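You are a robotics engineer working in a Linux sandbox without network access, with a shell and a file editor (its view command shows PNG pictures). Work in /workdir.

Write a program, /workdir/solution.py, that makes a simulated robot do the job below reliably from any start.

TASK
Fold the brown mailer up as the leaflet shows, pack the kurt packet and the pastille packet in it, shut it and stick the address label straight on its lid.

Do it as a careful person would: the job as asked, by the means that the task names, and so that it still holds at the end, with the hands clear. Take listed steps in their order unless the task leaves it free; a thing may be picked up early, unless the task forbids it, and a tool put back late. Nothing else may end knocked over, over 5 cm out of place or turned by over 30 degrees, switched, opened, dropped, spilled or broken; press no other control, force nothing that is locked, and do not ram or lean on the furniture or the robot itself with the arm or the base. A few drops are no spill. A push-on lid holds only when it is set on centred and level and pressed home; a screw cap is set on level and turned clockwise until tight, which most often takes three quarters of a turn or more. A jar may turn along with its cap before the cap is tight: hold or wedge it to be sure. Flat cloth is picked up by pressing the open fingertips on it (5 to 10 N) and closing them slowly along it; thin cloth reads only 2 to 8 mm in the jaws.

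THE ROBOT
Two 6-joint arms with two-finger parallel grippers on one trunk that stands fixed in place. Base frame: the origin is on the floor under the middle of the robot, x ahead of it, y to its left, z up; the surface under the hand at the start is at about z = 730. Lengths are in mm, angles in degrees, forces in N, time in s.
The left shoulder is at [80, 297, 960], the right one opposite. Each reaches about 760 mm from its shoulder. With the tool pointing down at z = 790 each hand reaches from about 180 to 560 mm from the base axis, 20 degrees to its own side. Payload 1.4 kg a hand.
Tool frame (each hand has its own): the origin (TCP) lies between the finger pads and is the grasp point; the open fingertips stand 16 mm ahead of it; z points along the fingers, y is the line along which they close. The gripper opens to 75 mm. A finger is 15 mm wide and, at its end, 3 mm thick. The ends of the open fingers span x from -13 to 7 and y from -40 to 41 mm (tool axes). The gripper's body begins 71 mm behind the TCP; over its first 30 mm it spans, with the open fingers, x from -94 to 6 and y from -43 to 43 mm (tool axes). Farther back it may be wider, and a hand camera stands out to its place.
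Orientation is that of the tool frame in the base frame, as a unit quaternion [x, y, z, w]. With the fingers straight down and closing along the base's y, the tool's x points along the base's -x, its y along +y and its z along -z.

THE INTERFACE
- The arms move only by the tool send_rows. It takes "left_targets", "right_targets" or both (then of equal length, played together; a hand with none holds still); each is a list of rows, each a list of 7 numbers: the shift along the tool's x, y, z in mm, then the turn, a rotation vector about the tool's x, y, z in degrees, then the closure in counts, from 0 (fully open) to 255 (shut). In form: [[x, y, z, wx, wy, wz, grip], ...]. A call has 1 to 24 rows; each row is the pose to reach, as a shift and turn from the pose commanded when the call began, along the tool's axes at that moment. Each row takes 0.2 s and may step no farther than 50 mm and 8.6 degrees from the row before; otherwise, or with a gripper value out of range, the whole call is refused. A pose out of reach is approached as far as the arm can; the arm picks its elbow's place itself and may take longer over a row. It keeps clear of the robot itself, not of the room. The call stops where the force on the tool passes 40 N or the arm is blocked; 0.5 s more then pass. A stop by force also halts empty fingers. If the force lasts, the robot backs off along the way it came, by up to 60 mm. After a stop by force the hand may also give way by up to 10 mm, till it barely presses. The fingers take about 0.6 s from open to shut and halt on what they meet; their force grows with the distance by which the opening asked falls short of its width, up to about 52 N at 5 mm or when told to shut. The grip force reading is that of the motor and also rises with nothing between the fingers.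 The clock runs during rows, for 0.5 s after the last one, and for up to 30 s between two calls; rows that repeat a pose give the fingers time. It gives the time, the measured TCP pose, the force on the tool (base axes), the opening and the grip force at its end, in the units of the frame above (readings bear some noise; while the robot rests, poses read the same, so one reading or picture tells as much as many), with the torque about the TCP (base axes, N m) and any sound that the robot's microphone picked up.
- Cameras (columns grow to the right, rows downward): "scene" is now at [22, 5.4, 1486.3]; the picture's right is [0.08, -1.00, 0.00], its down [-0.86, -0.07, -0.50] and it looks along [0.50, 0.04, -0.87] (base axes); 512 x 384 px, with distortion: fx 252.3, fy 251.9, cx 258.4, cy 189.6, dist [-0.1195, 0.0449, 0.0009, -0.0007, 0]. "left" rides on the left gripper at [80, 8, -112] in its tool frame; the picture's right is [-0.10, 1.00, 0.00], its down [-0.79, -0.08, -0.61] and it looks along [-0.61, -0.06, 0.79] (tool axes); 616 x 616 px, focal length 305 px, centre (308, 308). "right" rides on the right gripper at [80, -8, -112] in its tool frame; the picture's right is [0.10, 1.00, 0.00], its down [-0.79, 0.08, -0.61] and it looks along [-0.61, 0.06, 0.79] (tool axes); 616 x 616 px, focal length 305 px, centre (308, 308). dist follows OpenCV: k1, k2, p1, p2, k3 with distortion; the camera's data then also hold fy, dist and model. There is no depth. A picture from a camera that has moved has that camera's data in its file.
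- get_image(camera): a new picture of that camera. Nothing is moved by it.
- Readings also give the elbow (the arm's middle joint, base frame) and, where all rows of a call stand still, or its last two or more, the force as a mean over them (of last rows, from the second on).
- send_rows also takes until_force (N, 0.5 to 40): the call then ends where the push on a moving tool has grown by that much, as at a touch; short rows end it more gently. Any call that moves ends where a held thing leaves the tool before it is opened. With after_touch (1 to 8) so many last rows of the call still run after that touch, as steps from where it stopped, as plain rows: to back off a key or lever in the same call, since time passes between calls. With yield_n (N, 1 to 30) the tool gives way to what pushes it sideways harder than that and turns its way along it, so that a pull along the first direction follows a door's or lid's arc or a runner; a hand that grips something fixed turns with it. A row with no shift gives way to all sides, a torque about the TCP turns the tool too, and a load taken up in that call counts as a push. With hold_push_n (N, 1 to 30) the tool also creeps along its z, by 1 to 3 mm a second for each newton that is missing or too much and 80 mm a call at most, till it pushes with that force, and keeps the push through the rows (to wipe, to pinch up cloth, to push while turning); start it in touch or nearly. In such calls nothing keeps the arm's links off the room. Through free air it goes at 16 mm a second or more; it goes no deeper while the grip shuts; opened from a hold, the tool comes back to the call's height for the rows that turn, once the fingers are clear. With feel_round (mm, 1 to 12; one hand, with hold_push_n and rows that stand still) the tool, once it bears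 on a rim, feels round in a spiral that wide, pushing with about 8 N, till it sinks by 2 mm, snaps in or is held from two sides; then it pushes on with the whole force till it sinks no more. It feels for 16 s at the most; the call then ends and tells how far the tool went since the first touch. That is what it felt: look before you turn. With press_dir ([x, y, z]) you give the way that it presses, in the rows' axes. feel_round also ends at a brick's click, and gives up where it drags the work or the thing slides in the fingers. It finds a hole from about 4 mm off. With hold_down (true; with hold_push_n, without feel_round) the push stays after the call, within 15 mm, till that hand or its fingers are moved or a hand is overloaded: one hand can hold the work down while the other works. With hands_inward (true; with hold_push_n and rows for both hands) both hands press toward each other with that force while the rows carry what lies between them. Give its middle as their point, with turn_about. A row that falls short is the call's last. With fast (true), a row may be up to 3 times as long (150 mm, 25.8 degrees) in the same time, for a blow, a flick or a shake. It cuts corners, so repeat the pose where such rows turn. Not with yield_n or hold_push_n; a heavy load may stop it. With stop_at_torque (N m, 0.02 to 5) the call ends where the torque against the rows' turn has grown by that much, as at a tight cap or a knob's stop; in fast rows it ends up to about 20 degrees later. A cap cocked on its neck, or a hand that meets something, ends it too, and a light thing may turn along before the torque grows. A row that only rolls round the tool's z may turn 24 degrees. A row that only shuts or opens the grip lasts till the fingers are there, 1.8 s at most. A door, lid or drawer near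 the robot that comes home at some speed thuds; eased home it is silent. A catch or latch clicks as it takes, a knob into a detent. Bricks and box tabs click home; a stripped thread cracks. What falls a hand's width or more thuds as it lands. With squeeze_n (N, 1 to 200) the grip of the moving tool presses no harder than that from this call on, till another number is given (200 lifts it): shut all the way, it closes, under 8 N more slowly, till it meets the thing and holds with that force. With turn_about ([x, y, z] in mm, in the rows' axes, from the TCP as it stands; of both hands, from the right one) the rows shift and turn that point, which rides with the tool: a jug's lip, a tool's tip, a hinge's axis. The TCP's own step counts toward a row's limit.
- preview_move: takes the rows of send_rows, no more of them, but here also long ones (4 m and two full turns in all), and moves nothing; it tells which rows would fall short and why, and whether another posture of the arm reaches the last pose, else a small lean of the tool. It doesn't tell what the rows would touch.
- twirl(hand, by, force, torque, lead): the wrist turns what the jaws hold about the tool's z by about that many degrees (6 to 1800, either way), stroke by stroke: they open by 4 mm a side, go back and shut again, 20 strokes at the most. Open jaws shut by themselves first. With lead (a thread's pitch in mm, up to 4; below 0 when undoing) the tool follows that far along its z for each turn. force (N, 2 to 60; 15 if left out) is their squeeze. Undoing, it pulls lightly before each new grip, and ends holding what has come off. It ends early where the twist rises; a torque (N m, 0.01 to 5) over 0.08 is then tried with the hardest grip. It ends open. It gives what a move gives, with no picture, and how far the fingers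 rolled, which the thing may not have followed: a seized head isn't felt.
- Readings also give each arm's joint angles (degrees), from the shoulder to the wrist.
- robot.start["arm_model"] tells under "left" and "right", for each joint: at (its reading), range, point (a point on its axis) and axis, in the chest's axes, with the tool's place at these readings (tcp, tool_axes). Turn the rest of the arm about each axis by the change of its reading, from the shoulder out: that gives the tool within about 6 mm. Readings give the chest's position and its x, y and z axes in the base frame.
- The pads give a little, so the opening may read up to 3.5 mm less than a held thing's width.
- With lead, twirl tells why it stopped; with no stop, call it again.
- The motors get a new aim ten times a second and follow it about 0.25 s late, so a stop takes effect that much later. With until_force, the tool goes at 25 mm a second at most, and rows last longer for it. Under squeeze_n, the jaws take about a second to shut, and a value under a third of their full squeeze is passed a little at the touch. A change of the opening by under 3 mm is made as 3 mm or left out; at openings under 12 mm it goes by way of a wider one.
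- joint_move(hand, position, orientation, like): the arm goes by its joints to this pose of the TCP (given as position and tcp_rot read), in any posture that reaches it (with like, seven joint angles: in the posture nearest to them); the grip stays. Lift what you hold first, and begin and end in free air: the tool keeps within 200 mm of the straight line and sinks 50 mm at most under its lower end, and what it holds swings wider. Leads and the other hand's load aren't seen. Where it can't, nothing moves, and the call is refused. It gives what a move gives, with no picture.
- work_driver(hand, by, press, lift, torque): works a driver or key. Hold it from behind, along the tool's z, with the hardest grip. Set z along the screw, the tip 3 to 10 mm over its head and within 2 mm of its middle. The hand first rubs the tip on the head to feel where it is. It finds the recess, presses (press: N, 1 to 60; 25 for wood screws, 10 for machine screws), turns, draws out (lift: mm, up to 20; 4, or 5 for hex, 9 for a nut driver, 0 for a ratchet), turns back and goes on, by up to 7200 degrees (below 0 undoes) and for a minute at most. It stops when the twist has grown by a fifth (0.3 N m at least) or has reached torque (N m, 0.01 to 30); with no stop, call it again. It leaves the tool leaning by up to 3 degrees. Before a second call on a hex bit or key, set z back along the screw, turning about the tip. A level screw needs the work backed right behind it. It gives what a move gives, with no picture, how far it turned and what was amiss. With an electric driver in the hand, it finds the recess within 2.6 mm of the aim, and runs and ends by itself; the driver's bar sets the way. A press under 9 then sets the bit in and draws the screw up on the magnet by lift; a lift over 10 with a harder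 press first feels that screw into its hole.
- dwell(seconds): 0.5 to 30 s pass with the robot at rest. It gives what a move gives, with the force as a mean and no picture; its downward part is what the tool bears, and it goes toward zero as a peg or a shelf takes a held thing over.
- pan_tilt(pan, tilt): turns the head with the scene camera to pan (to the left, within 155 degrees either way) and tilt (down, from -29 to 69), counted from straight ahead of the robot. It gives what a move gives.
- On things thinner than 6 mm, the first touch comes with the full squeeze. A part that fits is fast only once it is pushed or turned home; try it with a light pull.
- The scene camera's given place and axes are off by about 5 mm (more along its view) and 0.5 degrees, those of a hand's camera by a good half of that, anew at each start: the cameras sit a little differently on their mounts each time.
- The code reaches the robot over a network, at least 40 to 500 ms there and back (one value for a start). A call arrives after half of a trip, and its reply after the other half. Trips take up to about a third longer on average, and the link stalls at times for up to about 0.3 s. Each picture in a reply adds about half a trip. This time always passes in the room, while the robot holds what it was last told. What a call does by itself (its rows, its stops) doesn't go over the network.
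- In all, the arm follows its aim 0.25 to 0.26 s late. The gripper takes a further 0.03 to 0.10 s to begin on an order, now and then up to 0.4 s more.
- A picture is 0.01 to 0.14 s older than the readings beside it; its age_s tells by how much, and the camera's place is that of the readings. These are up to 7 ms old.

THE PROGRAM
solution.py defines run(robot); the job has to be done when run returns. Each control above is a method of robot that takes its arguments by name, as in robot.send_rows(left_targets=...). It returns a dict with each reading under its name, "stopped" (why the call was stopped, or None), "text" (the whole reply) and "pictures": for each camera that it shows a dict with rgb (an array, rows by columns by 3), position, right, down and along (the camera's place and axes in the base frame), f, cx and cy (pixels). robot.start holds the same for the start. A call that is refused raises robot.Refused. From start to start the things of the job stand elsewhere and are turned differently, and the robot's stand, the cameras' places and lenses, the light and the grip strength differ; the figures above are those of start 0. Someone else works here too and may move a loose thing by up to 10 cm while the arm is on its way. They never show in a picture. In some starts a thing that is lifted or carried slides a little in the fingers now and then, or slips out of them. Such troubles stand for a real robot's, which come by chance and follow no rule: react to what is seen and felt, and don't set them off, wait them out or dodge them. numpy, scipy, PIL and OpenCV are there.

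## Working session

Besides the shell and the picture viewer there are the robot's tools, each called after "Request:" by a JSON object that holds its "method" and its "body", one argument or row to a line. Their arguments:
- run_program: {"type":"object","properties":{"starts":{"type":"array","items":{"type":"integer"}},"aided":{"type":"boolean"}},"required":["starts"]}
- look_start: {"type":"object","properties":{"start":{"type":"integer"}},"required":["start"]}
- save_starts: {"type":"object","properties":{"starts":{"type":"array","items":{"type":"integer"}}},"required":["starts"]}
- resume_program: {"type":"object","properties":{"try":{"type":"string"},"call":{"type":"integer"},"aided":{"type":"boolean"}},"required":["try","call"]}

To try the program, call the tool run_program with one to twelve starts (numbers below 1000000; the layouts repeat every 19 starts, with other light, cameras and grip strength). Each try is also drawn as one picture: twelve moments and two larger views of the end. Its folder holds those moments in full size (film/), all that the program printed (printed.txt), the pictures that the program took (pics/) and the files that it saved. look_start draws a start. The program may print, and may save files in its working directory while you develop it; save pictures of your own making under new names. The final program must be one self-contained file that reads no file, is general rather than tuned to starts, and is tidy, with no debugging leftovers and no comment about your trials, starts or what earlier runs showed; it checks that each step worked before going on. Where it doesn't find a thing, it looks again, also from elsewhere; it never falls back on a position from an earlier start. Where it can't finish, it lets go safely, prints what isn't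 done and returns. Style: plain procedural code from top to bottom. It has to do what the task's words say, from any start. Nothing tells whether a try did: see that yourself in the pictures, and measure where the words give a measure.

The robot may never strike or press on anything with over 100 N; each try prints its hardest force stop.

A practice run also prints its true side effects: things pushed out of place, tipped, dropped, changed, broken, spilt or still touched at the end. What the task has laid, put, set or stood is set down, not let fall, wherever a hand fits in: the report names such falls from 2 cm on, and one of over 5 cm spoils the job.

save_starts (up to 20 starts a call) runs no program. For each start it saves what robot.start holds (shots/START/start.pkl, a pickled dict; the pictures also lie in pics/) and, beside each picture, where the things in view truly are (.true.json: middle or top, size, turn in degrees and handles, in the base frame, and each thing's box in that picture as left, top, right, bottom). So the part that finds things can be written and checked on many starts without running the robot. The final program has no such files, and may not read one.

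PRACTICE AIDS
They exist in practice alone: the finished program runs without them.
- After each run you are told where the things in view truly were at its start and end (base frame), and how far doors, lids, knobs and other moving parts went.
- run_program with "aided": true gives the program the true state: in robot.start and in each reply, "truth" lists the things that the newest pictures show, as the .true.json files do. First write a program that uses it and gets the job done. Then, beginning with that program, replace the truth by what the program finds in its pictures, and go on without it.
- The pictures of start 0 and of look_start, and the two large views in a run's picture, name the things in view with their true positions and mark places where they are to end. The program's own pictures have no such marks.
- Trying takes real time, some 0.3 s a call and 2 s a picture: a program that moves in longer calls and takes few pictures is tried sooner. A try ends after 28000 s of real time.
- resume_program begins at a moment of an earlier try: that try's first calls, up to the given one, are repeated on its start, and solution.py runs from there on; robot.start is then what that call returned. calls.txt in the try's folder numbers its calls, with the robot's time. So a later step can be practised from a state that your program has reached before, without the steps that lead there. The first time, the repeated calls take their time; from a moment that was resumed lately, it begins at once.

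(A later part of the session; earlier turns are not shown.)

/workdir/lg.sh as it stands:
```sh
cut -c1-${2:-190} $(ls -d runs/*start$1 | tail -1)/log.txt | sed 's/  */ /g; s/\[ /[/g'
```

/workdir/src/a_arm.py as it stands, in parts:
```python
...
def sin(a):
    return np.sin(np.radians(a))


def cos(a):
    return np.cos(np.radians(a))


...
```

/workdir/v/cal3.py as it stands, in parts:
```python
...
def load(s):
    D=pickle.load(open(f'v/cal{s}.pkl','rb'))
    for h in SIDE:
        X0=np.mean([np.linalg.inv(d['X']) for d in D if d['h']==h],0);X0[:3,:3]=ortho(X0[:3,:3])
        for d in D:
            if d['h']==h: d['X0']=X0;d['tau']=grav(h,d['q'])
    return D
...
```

Request:
{"method": "run_program", "body": {
  "starts": [41,56,24],
  "aided": true
}}

```text
start 41: the program ran to its end; ended at 102 s after 63 calls; force stops 0; side effects: none; picture: runs/040_start41/film.png
truly, at the start (base frame, mm): brown mailer middle [503.0, -78.0, 731.0], turned 48.0 degrees; kurt packet middle [394.0, 370.0, 740.0], turned 1.0 degrees; brown mailer inside top [500.0, -76.0, 733.0], turned 48.0 degrees; pastille packet middle [515.0, 479.0, 739.0], turned -69.0 degrees; address label middle [405.0, -359.0, 805.0], turned -104.0 degrees; brown mailer tuck flap middle [297.0, 110.0, 731.0], turned to -0.0 degrees (shut 90.0, open 0.0); label feeder middle [437.0, -367.0, 767.0], turned -104.0 degrees; brown mailer lid middle [364.0, 50.0, 731.0], turned to -0.0 degrees (shut 90.0, open 0.0); brown mailer right lid wing middle [437.0, 132.0, 731.0], turned to 0.0 degrees (shut 90.0, open 0.0); brown mailer left lid wing middle [288.0, -31.0, 731.0], turned to 0.0 degrees (shut 90.0, open 0.0); brown mailer back wall middle [433.0, -14.0, 731.0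], turned to -0.0 degrees (shut 90.0, open 0.0); brown mailer left inner wall middle [369.0, -225.0, 731.0], turned to 0.0 degrees (shut 90.0, open 0.0); brown mailer right back ear middle [517.0, 76.0, 731.0], turned to 0.0 degrees (shut 90.0, open 0.0); brown mailer left wall top middle [392.0, -200.0, 731.0], turned to 0.0 degrees (shut 90.0, open 0.0); brown mailer left back ear middle [350.0, -106.0, 731.0], turned to 0.0 degrees (shut 90.0, open 0.0); brown mailer left front ear middle [489.0, -233.0, 731.0], turned to -0.0 degrees (shut 90.0, open 0.0)
truly, at the end (base frame, mm): brown mailer middle [429.0, -21.0, 731.0], turned 1.0 degrees; kurt packet middle [373.0, 407.0, 740.0], turned 2.0 degrees; brown mailer inside top [429.0, -17.0, 733.0], turned 1.0 degrees; pastille packet middle [515.0, 479.0, 739.0], turned -69.0 degrees; address label middle [405.0, -359.0, 805.0], turned -104.0 degrees; brown mailer back wall middle [428.0, 75.0, 732.0], turned to 0.3 degrees (shut 90.0, open 0.0); brown mailer tuck flap middle [425.0, 259.0, 732.0], turned to -0.0 degrees (shut 90.0, open 0.0); brown mailer front wall middle [431.0, -116.0, 732.0], turned to 0.2 degrees (shut 90.0, open 0.0); brown mailer right outer wall middle [559.0, -19.0, 732.0], turned to 0.1 degrees (shut 90.0, open 0.0); brown mailer left outer wall middle [299.0, -23.0, 732.0], turned to 0.0 degrees (shut 90.0, open 0.0); brown mailer right back ear middle [551.0, 76.0, 732.0], turned to 0.4 degrees (shut 90.0, open 0.0); brown mailer left back ear middle [304.0, 71.0, 732.0], turned to 0.3 degrees (shut 90.0, open 0.0); brown mailer right wall top middle [594.0, -18.0, 732.0], turned to -0.0 degrees (shut 90.0, open 0.0); brown mailer right front ear middle [555.0, -113.0, 732.0],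 turned to 0.3 degrees (shut 90.0, open 0.0); brown mailer left front ear middle [307.0, -117.0, 732.0], turned to 0.3 degrees (shut 90.0, open 0.0); brown mailer left wall top middle [265.0, -23.0, 732.0], turned to -0.0 degrees (shut 90.0, open 0.0)
truly, parts that move: brown mailer tuck flap turns from 90 (shut) to 0 (open) degrees: -0 at the start, -0 to 0.6 on the way, -0 at the end; brown mailer lid turns from 90 (shut) to 0 (open) degrees: -0 at the start, -0.6 to -0 on the way, -0.4 at the end; brown mailer right lid wing turns from 90 (shut) to 0 (open) degrees: 0 at the start, 0 to 0.2 on the way, 0.2 at the end; brown mailer left lid wing turns from 90 (shut) to 0 (open) degrees: 0 at the start, 0 to 0.3 on the way, 0.3 at the end; brown mailer back wall turns from 90 (shut) to 0 (open) degrees: -0 at the start, -0 to 0.4 on the way, 0.3 at the end; brown mailer left inner wall turns from 90 (shut) to 0 (open) degrees: 0 at the start, 0 to 0 on the way, 0 at the end; brown mailer right back ear turns from 90 (shut) to 0 (open) degrees: 0 at the start, 0 to 0.4 on the way, 0.4 at the end; brown mailer left wall top turns from 90 (shut) to 0 (open) degrees: 0 at the start, 0 to 0 on the way, -0 at the end

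start 56: the program ran to its end; ended at 120 s after 69 calls; force stops 1, the hardest at 40 N; side effects: kp box is still touched; kp box lid is still touched; picture: runs/040_start56/film.png
truly, at the start (base frame, mm): brown mailer middle [443.0, 67.0, 731.0], turned -123.0 degrees; kurt packet middle [291.0, 396.0, 740.0], turned -94.0 degrees; brown mailer inside top [446.0, 65.0, 733.0], turned -123.0 degrees; pastille packet middle [337.0, 253.0, 739.0], turned 94.0 degrees; address label middle [480.0, -373.0, 805.0], turned -71.0 degrees; brown mailer right front ear middle [296.0, 15.0, 731.0], turned to -0.0 degrees (shut 90.0, open 0.0); brown mailer right inner wall middle [333.0, -99.0, 731.0], turned to 0.0 degrees (shut 90.0, open 0.0); brown mailer right wall top middle [352.0, -71.0, 731.0], turned to 0.0 degrees (shut 90.0, open 0.0); brown mailer right outer wall middle [371.0, -42.0, 731.0], turned to 0.0 degrees (shut 90.0, open 0.0); brown mailer front wall middle [363.0, 119.0, 731.0], turned to 0.0 degrees (shut 90.0, open 0.0); brown mailer right back ear middle [453.0, -88.0, 731.0], turned to 0.0 degrees (shut 90.0, open 0.0); brown mailer left front ear middle [432.0, 222.0, 731.0], turned to -0.0 degrees (shut 90.0, open 0.0); brown mailer back wall middle [522.0, 14.0, 731.0], turned to -0.0 degrees (shut 90.0, open 0.0); brown mailer left outer wall middle [514.0, 175.0, 731.0], turned to 0.0 degrees (shut 90.0, open 0.0); brown mailer left wall top middle [533.0, 204.0, 731.0], turned to 0.0 degrees (shut 90.0, open 0.0); brown mailer right lid wing middle [541.0, -130.0, 731.0], turned to 0.0 degrees (shut 90.0, open 0.0)
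truly, at the end (base frame, mm): brown mailer middle [411.0, -9.0, 731.0], turned -7.0 degrees; kurt packet middle [291.0, 396.0, 740.0], turned -94.0 degrees; brown mailer inside top [411.0, -5.0, 733.0], turned -7.0 degrees; pastille packet middle [439.0, 411.0, 739.0], turned 96.0 degrees; address label middle [480.0, -373.0, 805.0], turned -71.0 degrees; brown mailer lid middle [427.0, 126.0, 826.0], turned to 36.3 degrees (shut 90.0, open 0.0); brown mailer back wall middle [422.0, 80.0, 749.0], turned to 34.4 degrees (shut 90.0, open 0.0); brown mailer front wall middle [402.0, -85.0, 760.0], turned to 68.0 degrees (shut 90.0, open 0.0); brown mailer left lid wing middle [318.0, 140.0, 827.0], turned to 0.4 degrees (shut 90.0, open 0.0); brown mailer left back ear middle [299.0, 94.0, 749.0], turned to 0.3 degrees (shut 90.0, open 0.0); brown mailer right lid wing middle [537.0, 113.0, 827.0], turned to 0.3 degrees (shut 90.0, open 0.0); brown mailer left outer wall middle [282.0, 6.0, 732.0], turned to 0.0 degrees (shut 90.0, open 0.0); brown mailer right outer wall middle [540.0, -25.0, 732.0], turned to 0.1 degrees (shut 90.0, open 0.0); brown mailer left front ear middle [279.0, -70.0, 759.0], turned to -0.6 degrees (shut 90.0, open 0.0); brown mailer right front ear middle [524.0, -99.0, 759.0], turned to -0.6 degrees (shut 90.0, open 0.0); brown mailer tuck flap middle [431.0, 156.0, 911.0], turned to 0.4 degrees (shut 90.0, open 0.0)
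truly, parts that move: brown mailer right front ear turns from 90 (shut) to 0 (open) degrees: -0 at the start, -0.6 to 0.3 on the way, -0.6 at the end; brown mailer right inner wall turns from 90 (shut) to 0 (open) degrees: 0 at the start, -0.1 to 0 on the way, -0.1 at the end; brown mailer right wall top turns from 90 (shut) to 0 (open) degrees: 0 at the start, 0 to 0.5 on the way, -0 at the end; brown mailer right outer wall turns from 90 (shut) to 0 (open) degrees: 0 at the start, 0 to 0.2 on the way, 0.1 at the end; brown mailer front wall turns from 90 (shut) to 0 (open) degrees: 0 at the start, 0 to 68.1 on the way, 68 at the end; brown mailer right back ear turns from 90 (shut) to 0 (open) degrees: 0 at the start, 0 to 0.3 on the way, 0.2 at the end; brown mailer left front ear turns from 90 (shut) to 0 (open) degrees: -0 at the start, -0.6 to 0.5 on the way, -0.6 at the end; brown mailer back wall turns from 90 (shut) to 0 (open) degrees: -0 at the start, -0 to 34.5 on the way, 34.4 at the end

start 24: the program ran to its end; ended at 167 s after 100 calls; force stops 0; side effects: none; picture: runs/040_start24/film.png
truly, at the start (base frame, mm): brown mailer middle [429.0, 91.0, 731.0], turned -55.0 degrees; kurt packet middle [376.0, 366.0, 740.0], turned 24.0 degrees; brown mailer inside top [432.0, 94.0, 733.0], turned -55.0 degrees; pastille packet middle [571.0, 498.0, 739.0], turned 169.0 degrees; address label middle [495.0, -280.0, 805.0], turned -128.0 degrees; brown mailer left inner wall middle [314.0, 254.0, 731.0], turned to 0.0 degrees (shut 90.0, open 0.0); brown mailer left wall top middle [334.0, 226.0, 731.0], turned to 0.0 degrees (shut 90.0, open 0.0); brown mailer left outer wall middle [354.0, 198.0, 731.0], turned to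 0.0 degrees (shut 90.0, open 0.0); brown mailer left front ear middle [280.0, 138.0, 731.0], turned to -0.0 degrees (shut 90.0, open 0.0); brown mailer front wall middle [351.0, 37.0, 731.0], turned to 0.0 degrees (shut 90.0, open 0.0); brown mailer left back ear middle [434.0, 247.0, 731.0], turned to 0.0 degrees (shut 90.0, open 0.0); brown mailer right front ear middle [423.0, -64.0, 731.0], turned to -0.0 degrees (shut 90.0, open 0.0); brown mailer left lid wing middle [521.0, 292.0, 731.0], turned to 0.0 degrees (shut 90.0, open 0.0); brown mailer back wall middle [507.0, 147.0, 731.0], turned to -0.0 degrees (shut 90.0, open 0.0); brown mailer right outer wall middle [503.0, -15.0, 731.0], turned to 0.0 degrees (shut 90.0, open 0.0); brown mailer right wall top middle [524.0, -43.0, 731.0], turned to 0.0 degrees (shut 90.0, open 0.0)
truly, at the end (base frame, mm): brown mailer middle [433.0, 58.0, 732.0], turned -90.0 degrees; kurt packet middle [334.0, 405.0, 740.0], turned 22.0 degrees; brown mailer inside top [437.0, 58.0, 733.0], turned -90.0 degrees; pastille packet middle [523.0, 477.0, 739.0], turned 166.0 degrees; address label middle [495.0, -280.0, 805.0], turned -128.0 degrees; brown mailer right wall top middle [433.0, -107.0, 732.0], turned to -0.2 degrees (shut 90.0, open 0.0); brown mailer right outer wall middle [433.0, -72.0, 732.0], turned to 0.0 degrees (shut 90.0, open 0.0); brown mailer right front ear middle [358.0, -66.0, 759.0], turned to -0.6 degrees (shut 90.0, open 0.0); brown mailer right inner wall middle [433.0, -141.0, 732.0], turned to 0.3 degrees (shut 90.0, open 0.0); brown mailer right back ear middle [517.0, -65.0, 754.0], turned to 0.5 degrees (shut 90.0, open 0.0); brown mailer right lid wing middle [583.0, -52.0, 825.0],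 turned to 0.5 degrees (shut 90.0, open 0.0); label feeder middle [521.0, -301.0, 767.0], turned -128.0 degrees; brown mailer front wall middle [357.0, 58.0, 761.0], turned to 68.3 degrees (shut 90.0, open 0.0); brown mailer back wall middle [517.0, 59.0, 755.0], turned to 48.7 degrees (shut 90.0, open 0.0); brown mailer lid middle [582.0, 59.0, 824.0], turned to -2.9 degrees (shut 90.0, open 0.0); brown mailer tuck flap middle [645.0, 59.0, 888.0], turned to -0.7 degrees (shut 90.0, open 0.0)
truly, parts that move: brown mailer left inner wall turns from 90 (shut) to 0 (open) degrees: 0 at the start, 0 to 0 on the way, -0 at the end; brown mailer left wall top turns from 90 (shut) to 0 (open) degrees: 0 at the start, 0 to 0.1 on the way, 0.1 at the end; brown mailer left outer wall turns from 90 (shut) to 0 (open) degrees: 0 at the start, 0 to 1 on the way, 0.7 at the end; brown mailer left front ear turns from 90 (shut) to 0 (open) degrees: -0 at the start, -0.7 to 0.3 on the way, -0.6 at the end; brown mailer front wall turns from 90 (shut) to 0 (open) degrees: 0 at the start, 0 to 88.9 on the way, 68.3 at the end; brown mailer left back ear turns from 90 (shut) to 0 (open) degrees: 0 at the start, 0 to 0.3 on the way, 0.3 at the end; brown mailer right front ear turns from 90 (shut) to 0 (open) degrees: -0 at the start, -0.7 to 0.3 on the way, -0.6 at the end; brown mailer left lid wing turns from 90 (shut) to 0 (open) degrees: 0 at the start, 0 to 0.2 on the way, 0.2 at the end
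```

```bash
cd /workdir; for s in 41 56 24; do echo == $s; sh lg.sh $s 250 | sed -n '/CHECKPOINT ready/,$p' | grep -aE "LOOK|GAVE|TEXT|felt" | cut -c1-230; done
```

```text
== 41
 LOOK 4 t101 share 0.77 x 422±0.6(429) y -18±0.1(-21) yaw 1±0.1(1) back 6±0.5(0) lid -6±0.8(-6) tuck -0±0.7(-0)
GAVE UP truth says back
== 56
 LOOK 4 t88 share 0.87 x 413±0.4(410) y -9±0.3(-10) yaw -8±0.1(-8) back 10±1.0(9) lid 11±1.9(11) tuck -0±2.3(1)
 felt front 61.0
 LOOK 5 t109 share 0.78 x 413±0.4(411) y -7±0.3(-9) yaw -7±0.1(-7) front 70±0.5(68) back 12±0.6(8) lid 2±0.8(8)
 TEXT 120.3 ['stopped in row 5 (left hand): the force on the tool passed its limit at 40 N (the readings are from after the stop); the commanded pose is now the measured one']
GAVE UP an arm met something
== 24
 LOOK 3 t86 share 0.87 x 412±0.4(418) y 38±0.3(32) yaw -8±0.1(-9) back 11±1.0(8) lid 9±1.6(10) tuck 0±1.0(1)
 felt front 63.0
 LOOK 4 t107 share 0.81 x 413±0.4(419) y 39±0.3(34) yaw -8±0.1(-8) front 70±0.5(68) back 9±0.4(8) lid 7±0.6(7)
 TEXT 116.5 ['the right forearm leant on something, up to 5 N']
 LOOK 5 t126 share 0.86 x 412±0.4(419) y 38±0.2(32) yaw -7±0.1(-8) back 55±0.8(54) lid -3±1.3(-4) tuck -7±0.9(-1)
 LOOK 6 t143 share 0.87 x 427±0.2(434) y 66±0.2(60) yaw -89±0.0(-90) front 69±0.2(69) back 49±0.6(49) lid -1±0.9(-1)
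 felt right inner 76.0
 LOOK 7 t167 share 0.75 x 426±0.1(433) y 60±0.2(58) yaw -89±0.0(-90) right inner 11±0.3(0) back 49±0.1(49)
GAVE UP truth says right_inner
```

```bash
cd /workdir; echo 41; sh lg.sh 41 250 | sed -n '/CHECKPOINT ready/,$p' | cut -c1-170; echo 56; sh lg.sh 56 250 | sed -n '/CHECKPOINT ready/,$p' | grep -a row | cut -c1-170; echo 24;  sh lg.sh 24 250 | sed -n '/CHECKPOINT carry/,$p' | cut -c1-190; ls runs/040_start24/film
```

```text
41
CHECKPOINT ready 81.1
 row99 t85.6 l aim[0 315 0] off[-5 0 1] w44 r aim[0 20 6] off[-3 0 2] w0 box [429, -21, 731] 1.0 {}
 row99 t90.7 l aim[0 333 48] off[-1 -4 1] w45 r aim[0 20 6] off[-3 1 3] w0 box [429, -21, 731] 1.0 {}
 row99 t98.3 l aim[0 320 104] off[2 2 3] w0 box [429, -21, 731] 1.0 {}
 row99 t99.9 r aim[0 20 66] off[6 4 6] w0 box [429, -21, 731] 1.0 {}
 row99 t101.0 l aim[0 320 104] off[2 3 3] w0 r aim[0 20 66] off[2 3 5] w0 box [429, -21, 731] 1.0 {}
 LOOK 4 t101 share 0.77 x 422±0.6(429) y -18±0.1(-21) yaw 1±0.1(1) back 6±0.5(0) lid -6±0.8(-6) tuck -0±0.7(-0)
GAVE UP truth says back
56
 row99 t72.3 l aim[0 315 0] off[-3 0 -1] w44 r aim[0 20 6] off[-5 1 3] w0 box [410, -10, 731] -8.0 {}
 row99 t77.6 l aim[0 333 46] off[-4 0 0] w44 r aim[0 20 6] off[-5 1 3] w0 box [410, -10, 731] -8.0 {lid8}
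 row99 t85.2 l aim[0 320 104] off[1 2 3] w0 box [410, -10, 731] -8.0 {B9, tuck1}
 row99 t86.8 r aim[0 20 66] off[7 7 9] w0 box [410, -10, 732] -8.0 {tuck1, B9, lid11}
 row99 t87.8 l aim[0 320 104] off[1 2 3] w0 r aim[0 20 66] off[4 5 7] w0 box [410, -10, 732] -8.0 {tuck1, B9, lid11}
 row99 t94.0 l aim[0 215 6] off[-2 0 -3] w0 box [410, -7, 755] -8.0 {lid6, tuck1, B9}
 row99 t95.4 r aim[30 -106 8] off[1 1 2] w75 box [410, -7, 755] -8.0 {lid6, tuck1, B9}
 row99 t99.8 l aim[30 8 6] off[-3 -4 0] w0 box [410, -10, 731] -7.0 {F16, B8, lid8}
 row99 t102.2 r aim[30 -95 42] off[2 7 1] w26 box [411, -9, 731] -7.0 {F58, B8, lid8}
 row99 t106.5 r aim[30 -119 116] off[8 1 5] w26 box [411, -9, 731] -7.0 {B8, F68, lid8}
 row99 t108.1 l aim[30 8 96] off[13 -7 13] w0 box [411, -9, 732] -7.0 {F68, B8, lid8}
 row99 t109.1 l aim[30 8 96] off[5 -4 11] w0 r aim[30 -119 116] off[3 0 4] w26 box [411, -9, 732] -7.0 {F68, B8, lid8}
 TEXT 120.3 ['stopped in row 5 (left hand): the force on the tool passed its limit at 40 N (the readings are from after the stop); the commanded pose is now the measured 
 row99 t120.3 l aim[-8 119 38] off[0 0 0] w0 r aim[-6 -19 7] off[0 0 0] w0 box [411, -9, 731] -7.0 {lid36, B34, F68}
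24
CHECKPOINT carry 142.7
 row99 t148.1 l aim[-35 -67 41] off[2 5 2] w3 box [435, 54, 733] -90.0 {F89, B49}
 row99 t149.2 l aim[-35 -59 83] off[0 4 1] w3 box [438, 55, 753] -90.0 {F71, B49}
 row99 t150.6 r aim[213 -10 8] off[-3 11 27] w35 box [436, 55, 753] -90.0 {F72, B49}
 row99 t153.0 l aim[-35 -73 106] off[6 8 6] w50 box [433, 58, 731] -90.0 {F68, B49}
 row99 t158.4 l aim[172 -10 6] off[1 -2 3] w0 box [433, 58, 732] -90.0 {F68, B49, lid-3}
 row99 t160.7 r aim[198 -10 42] off[-17 -1 14] w18 box [433, 58, 732] -90.0 {F68, B49, lid-3}
 felt right inner 76.0
 row99 t163.9 r aim[239 -10 101] off[0 4 2] w18 box [433, 58, 732] -90.0 {F68, B49, lid-3}
 row99 t166.1 l aim[172 -10 106] off[2 3 -2] w0 box [433, 58, 732] -90.0 {F68, B49, lid-3}
 row99 t167.1 l aim[172 -10 106] off[1 0 -3] w0 r aim[239 -10 101] off[0 0 2] w18 box [433, 58, 732] -90.0 {F68, B49, lid-3}
 LOOK 7 t167 share 0.75 x 426±0.1(433) y 60±0.2(58) yaw -89±0.0(-90) right inner 11±0.3(0) back 49±0.1(49)
GAVE UP truth says right_inner
00_0s.png
01_14s.png
02_30s.png
03_50s.png
04_67s.png
05_76s.png
06_92s.png
07_104s.png
08_123s.png
09_142s.png
10_151s.png
11_167s.png
```

View /workdir/runs/040_start56/film.png

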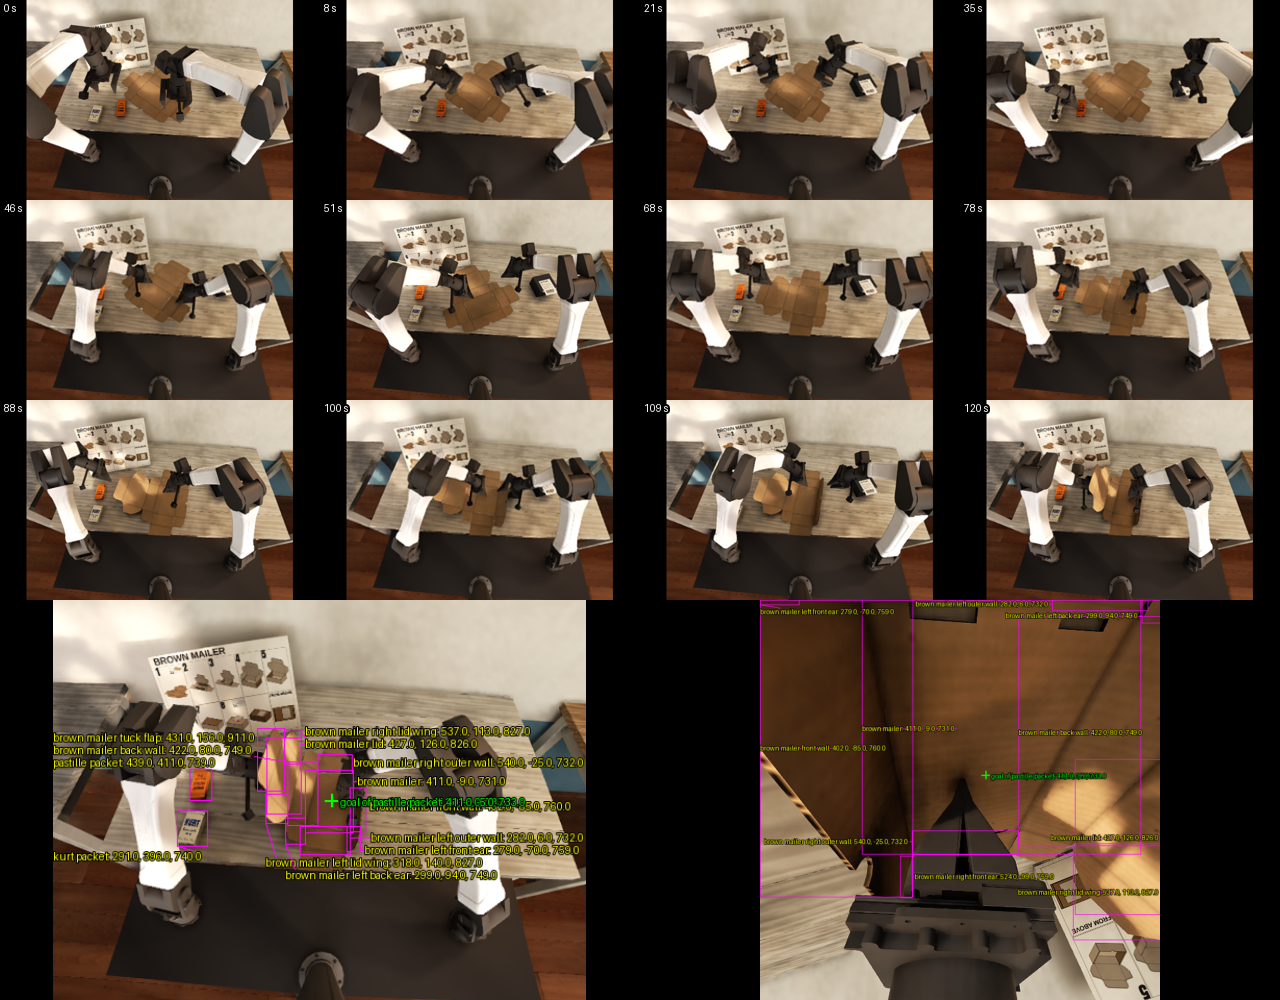

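```bash
cd /workdir; python3 - <<'E'
import pickle,numpy as np
L=pickle.load(open('v/layouts.pkl','rb'))
for k in range(19):
    t=L[k];f=t.get('label feeder');l=t.get('address label')
    a=np.radians(l['yaw']);R=np.array([[np.cos(a),-np.sin(a)],[np.sin(a),np.cos(a)]])
    c=np.array(l['centre'][:2]);P=np.array([(x,y) for x in(-60,60) for y in(-26,92)]+[(x,-50) for x in(-38,38)])@R.T+c
    j=P[:,1].argmax();print(k,'label',c,l['yaw'],'nearest',P[j].round(),'xr',P[:,0].min().round(),P[:,0].max().round(),[ (n[:4],t[n]['centre'][:2]) for n in t if 'packet' in n and 'goal' not in n],[n for n in t if 'leaf' in n])
E
cat src/e_things.py | sed -n 55,96p
```

```text
0 label [ 431. -371.] -67.0 nearest [ 492. -280.] xr 370.0 539.0 [('kurt', [549.0, 519.0]), ('past', [305.0, 373.0])] []
1 label [ 361. -331.] -74.0 nearest [ 433. -248.] xr 302.0 466.0 [('kurt', [306.0, 308.0]), ('past', [486.0, 340.0])] []
2 label [ 325. -392.] -61.0 nearest [ 376. -295.] xr 263.0 435.0 [('kurt', [258.0, 208.0]), ('past', [389.0, 219.0])] []
3 label [ 405. -359.] -104.0 nearest [ 394. -294.] xr 347.0 509.0 [('kurt', [394.0, 370.0]), ('past', [515.0, 479.0])] []
4 label [ 384. -403.] -77.0 nearest [ 460. -324.] xr 327.0 487.0 [('kurt', [417.0, 338.0]), ('past', [569.0, 345.0])] []
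5 label [ 495. -280.] -128.0 nearest [ 511. -217.] xr 432.0 604.0 [('kurt', [376.0, 366.0]), ('past', [571.0, 498.0])] []
6 label [ 553. -481.] -81.0 nearest [ 634. -407.] xr 498.0 653.0 [('kurt', [380.0, 340.0]), ('past', [507.0, 196.0])] []
7 label [ 314. -317.] -108.0 nearest [ 308. -252.] xr 255.0 420.0 [('kurt', [331.0, 389.0]), ('past', [338.0, 219.0])] []
8 label [ 448. -530.] -114.0 nearest [ 449. -465.] xr 387.0 556.0 [('kurt', [418.0, 138.0]), ('past', [546.0, 114.0])] []
9 label [ 534. -424.] -60.0 nearest [ 584. -326.] xr 472.0 644.0 [('kurt', [446.0, 298.0]), ('past', [685.0, 240.0])] []
10 label [ 439. -247.] -73.0 nearest [ 509. -163.] xr 380.0 545.0 [('kurt', [402.0, 444.0]), ('past', [514.0, 293.0])] []
11 label [ 314. -393.] -55.0 nearest [ 355. -291.] xr 251.0 424.0 [('kurt', [328.0, 293.0]), ('past', [469.0, 277.0])] []
12 label [ 418. -325.] -64.0 nearest [ 474. -231.] xr 356.0 527.0 [('kurt', [365.0, 518.0]), ('past', [348.0, 385.0])] []
13 label [ 277. -508.] -86.0 nearest [ 365. -442.] xr 224.0 373.0 [('kurt', [415.0, 165.0]), ('past', [408.0, 401.0])] []
14 label [ 358. -437.] -60.0 nearest [ 408. -339.] xr 296.0 468.0 [('kurt', [355.0, 296.0]), ('past', [527.0, 162.0])] []
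15 label [ 295. -416.] -111.0 nearest [ 292. -351.] xr 235.0 402.0 [('kurt', [325.0, 248.0]), ('past', [374.0, 454.0])] []
16 label [ 301. -404.] -74.0 nearest [ 373. -321.] xr 242.0 406.0 [('kurt', [562.0, 293.0]), ('past', [414.0, 303.0])] []
17 label [ 298. -365.] -120.0 nearest [ 305. -300.] xr 236.0 408.0 [('kurt', [273.0, 404.0]), ('past', [418.0, 266.0])] []
18 label [ 480. -373.] -71.0 nearest [ 547. -286.] xr 420.0 587.0 [('kurt', [291.0, 396.0]), ('past', [337.0, 253.0])] []
def find_thing(view, name, floor=TABLE, near=None):
    """The middle of the thing's top and its turn; None if it isn't seen."""
    z, reach = floor + LOOKS[name].height, LOOKS[name].reach
    if near is not None:
        xs, ys = (np.arange(-reach - 130, reach + 130, 3.0) + v for v in near[:2])
    else:
        xs, ys = np.arange(180 - reach, 770 + reach, 3.0), np.arange(-680 - reach, 680 + reach, 3.0)
    score, rough = match_print(view, name, z, xs, ys, np.arange(-180, 180, 9.0))
    if score < 0.5:
        return None
    xs, ys = (np.arange(-reach - 8, reach + 8, 1.0) + v for v in rough.top[:2])
    score, exact = match_print(view, name, z, xs, ys, rough.yaw + np.arange(-7, 7.1))
    if exact: exact.score = score
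    return exact if score > 0.78 else None


def survey(view):
    """Maps how far each spot is from the feeder and the leaflet, and from anything that isn't bare table."""
    bare_red, bare_light = table_colour(view)
    red, light = (from_above(view, image, TABLE, MAP_X, MAP_Y) for image in (view.red - bare_red, view.light - bare_light))
    X, Y = np.meshgrid(MAP_X, MAP_Y, indexing='ij')
    loose = from_above(view, silhouette(view, camera_pose(view), S.box).astype(float), TABLE, MAP_X, MAP_Y) > 0
    loose = cv2.dilate(loose.astype(np.uint8), np.ones((7, 7), np.uint8)) > 0
    for name in PACKETS:
        loose |= np.hypot(X - S.things[name].top[0] - 5, Y - S.things[name].top[1] - 3) < 85

    def solid(mask, cells):
        return cv2.morphologyEx((mask & ~loose).astype(np.uint8), cv2.MORPH_OPEN, np.ones((cells, cells), np.uint8))

    not_table = solid(~((abs(red) < 0.25) & (light > -1.4)), 4)
    S.front = np.percentile([MAP_X[np.flatnonzero(column[MAP_X < 330]).max(initial=0)]
                             for column in not_table.T[abs(MAP_Y - 130) < 330]], 70)
    drawings = solid((red > 0.2) & (X > 570) & (Y > -150) & (Y < 520), 3)
    blocked = cv2.dilate(drawings, np.ones((45, 36), np.uint8), anchor=(26, 29))  # the leaflet round its drawings
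    label = S.things['label']
    x, y = np.tensordot(rz(-label.yaw)[:2, :2], [X - label.top[0], Y - label.top[1]], 1)
    blocked |= (abs(x) < 61) & (abs(y - 30) < 61)
    S.clear, S.bare = (cv2.distanceTransform(1 - mask, cv2.DIST_L2, 5) * CELL for mask in (blocked, blocked | not_table))


def on_map(distances, P):
    return map_coordinates(distances, [(P[..., 0] - MAP_X[0]) / CELL, (P[..., 1] - MAP_Y[0]) / CELL], order=1, mode='nearest')
```

```bash
cd /workdir; ls; wc -l src/*.py; cat mk.sh; cat exp.py
```

```text
__pycache__
ck
exp.py
exp_steps.py
exp_sweep.py
exp_trial.py
geo.py
kin.py
lg.sh
lib0.py
lib1.py
mk.sh
mont.py
pics
plot.py
runs
shots
solution.py
src
start0
v
vis.py
  395 src/a_arm.py
   84 src/b_model.py
  149 src/c_see.py
  136 src/d_calib.py
  107 src/dev.py
   96 src/e_things.py
  238 src/f_drag.py
  299 src/g_fold.py
 1504 total
cd /workdir; cat src/[a-y]_*.py src/dev.py ${1:-exp.py} > solution.py; python3 -m py_compile solution.py
P4={'x':4,'y':4,'yaw':2}
def chk(spread,**least):
    move({h:stay(h,hold=1) for h in SIDE});look({**P4,**spread});t=true_box()
    for n,v in least.items():
        if t[n.replace('_',' ')]<v: raise GiveUp('truth says '+n)
def s_lift(): lift_lid_end();chk({'back':10,'lid':6,'tuck':4},back=7)
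def s_back(): raise_back();chk({'back':12,'lid':4,'tuck':2},back=40)
def s_front(): raise_front();chk({'front':12,'back':4,'lid':4},front=50)
def s_carry(): carry_round();chk({'x':12,'y':12,'yaw':6,'front':6,'back':6,'lid':2})
def side(h): crease_side(h);chk({'x':8,'y':8,h+' inner':12,'back':4},**{h+'_inner':25})
def ears(h):
    fold_ears(h);raise_side(h)
    if h=='right': nudge_front(h)
    move({OTHER[h]:unpin(OTHER[h],110)});chk({h+' front ear':8,h+' back ear':8,'front':5,'back':5,h+' outer':8,h+' inner':8})
def s_roll(): roll_over('right');chk({'right outer':10,'right top':10})
STEPS=[('ready',get_ready),('lift',s_lift),('front',s_front),('back',s_back),('carry',s_carry),('sideR',lambda:side('right')),('sideL',lambda:side('left')),
 ('earsL',lambda:ears('left')),('earsR',lambda:ears('right')),('hold',lambda:hold_back('left')),('rollR',s_roll)]
TRACE={'hold':6,'rollR':3}
def work():
    for k,(name,f) in enumerate(STEPS):
        if k<getattr(S,'stage',0): continue
        S.trace=TRACE.get(name,99 if k else 0)
        f();S.stage=k+1;checkpoint(name)
def run(robot):
    begin(robot);restore(robot)
    try: work()
    except GiveUp as e: say('GAVE UP',e)
```

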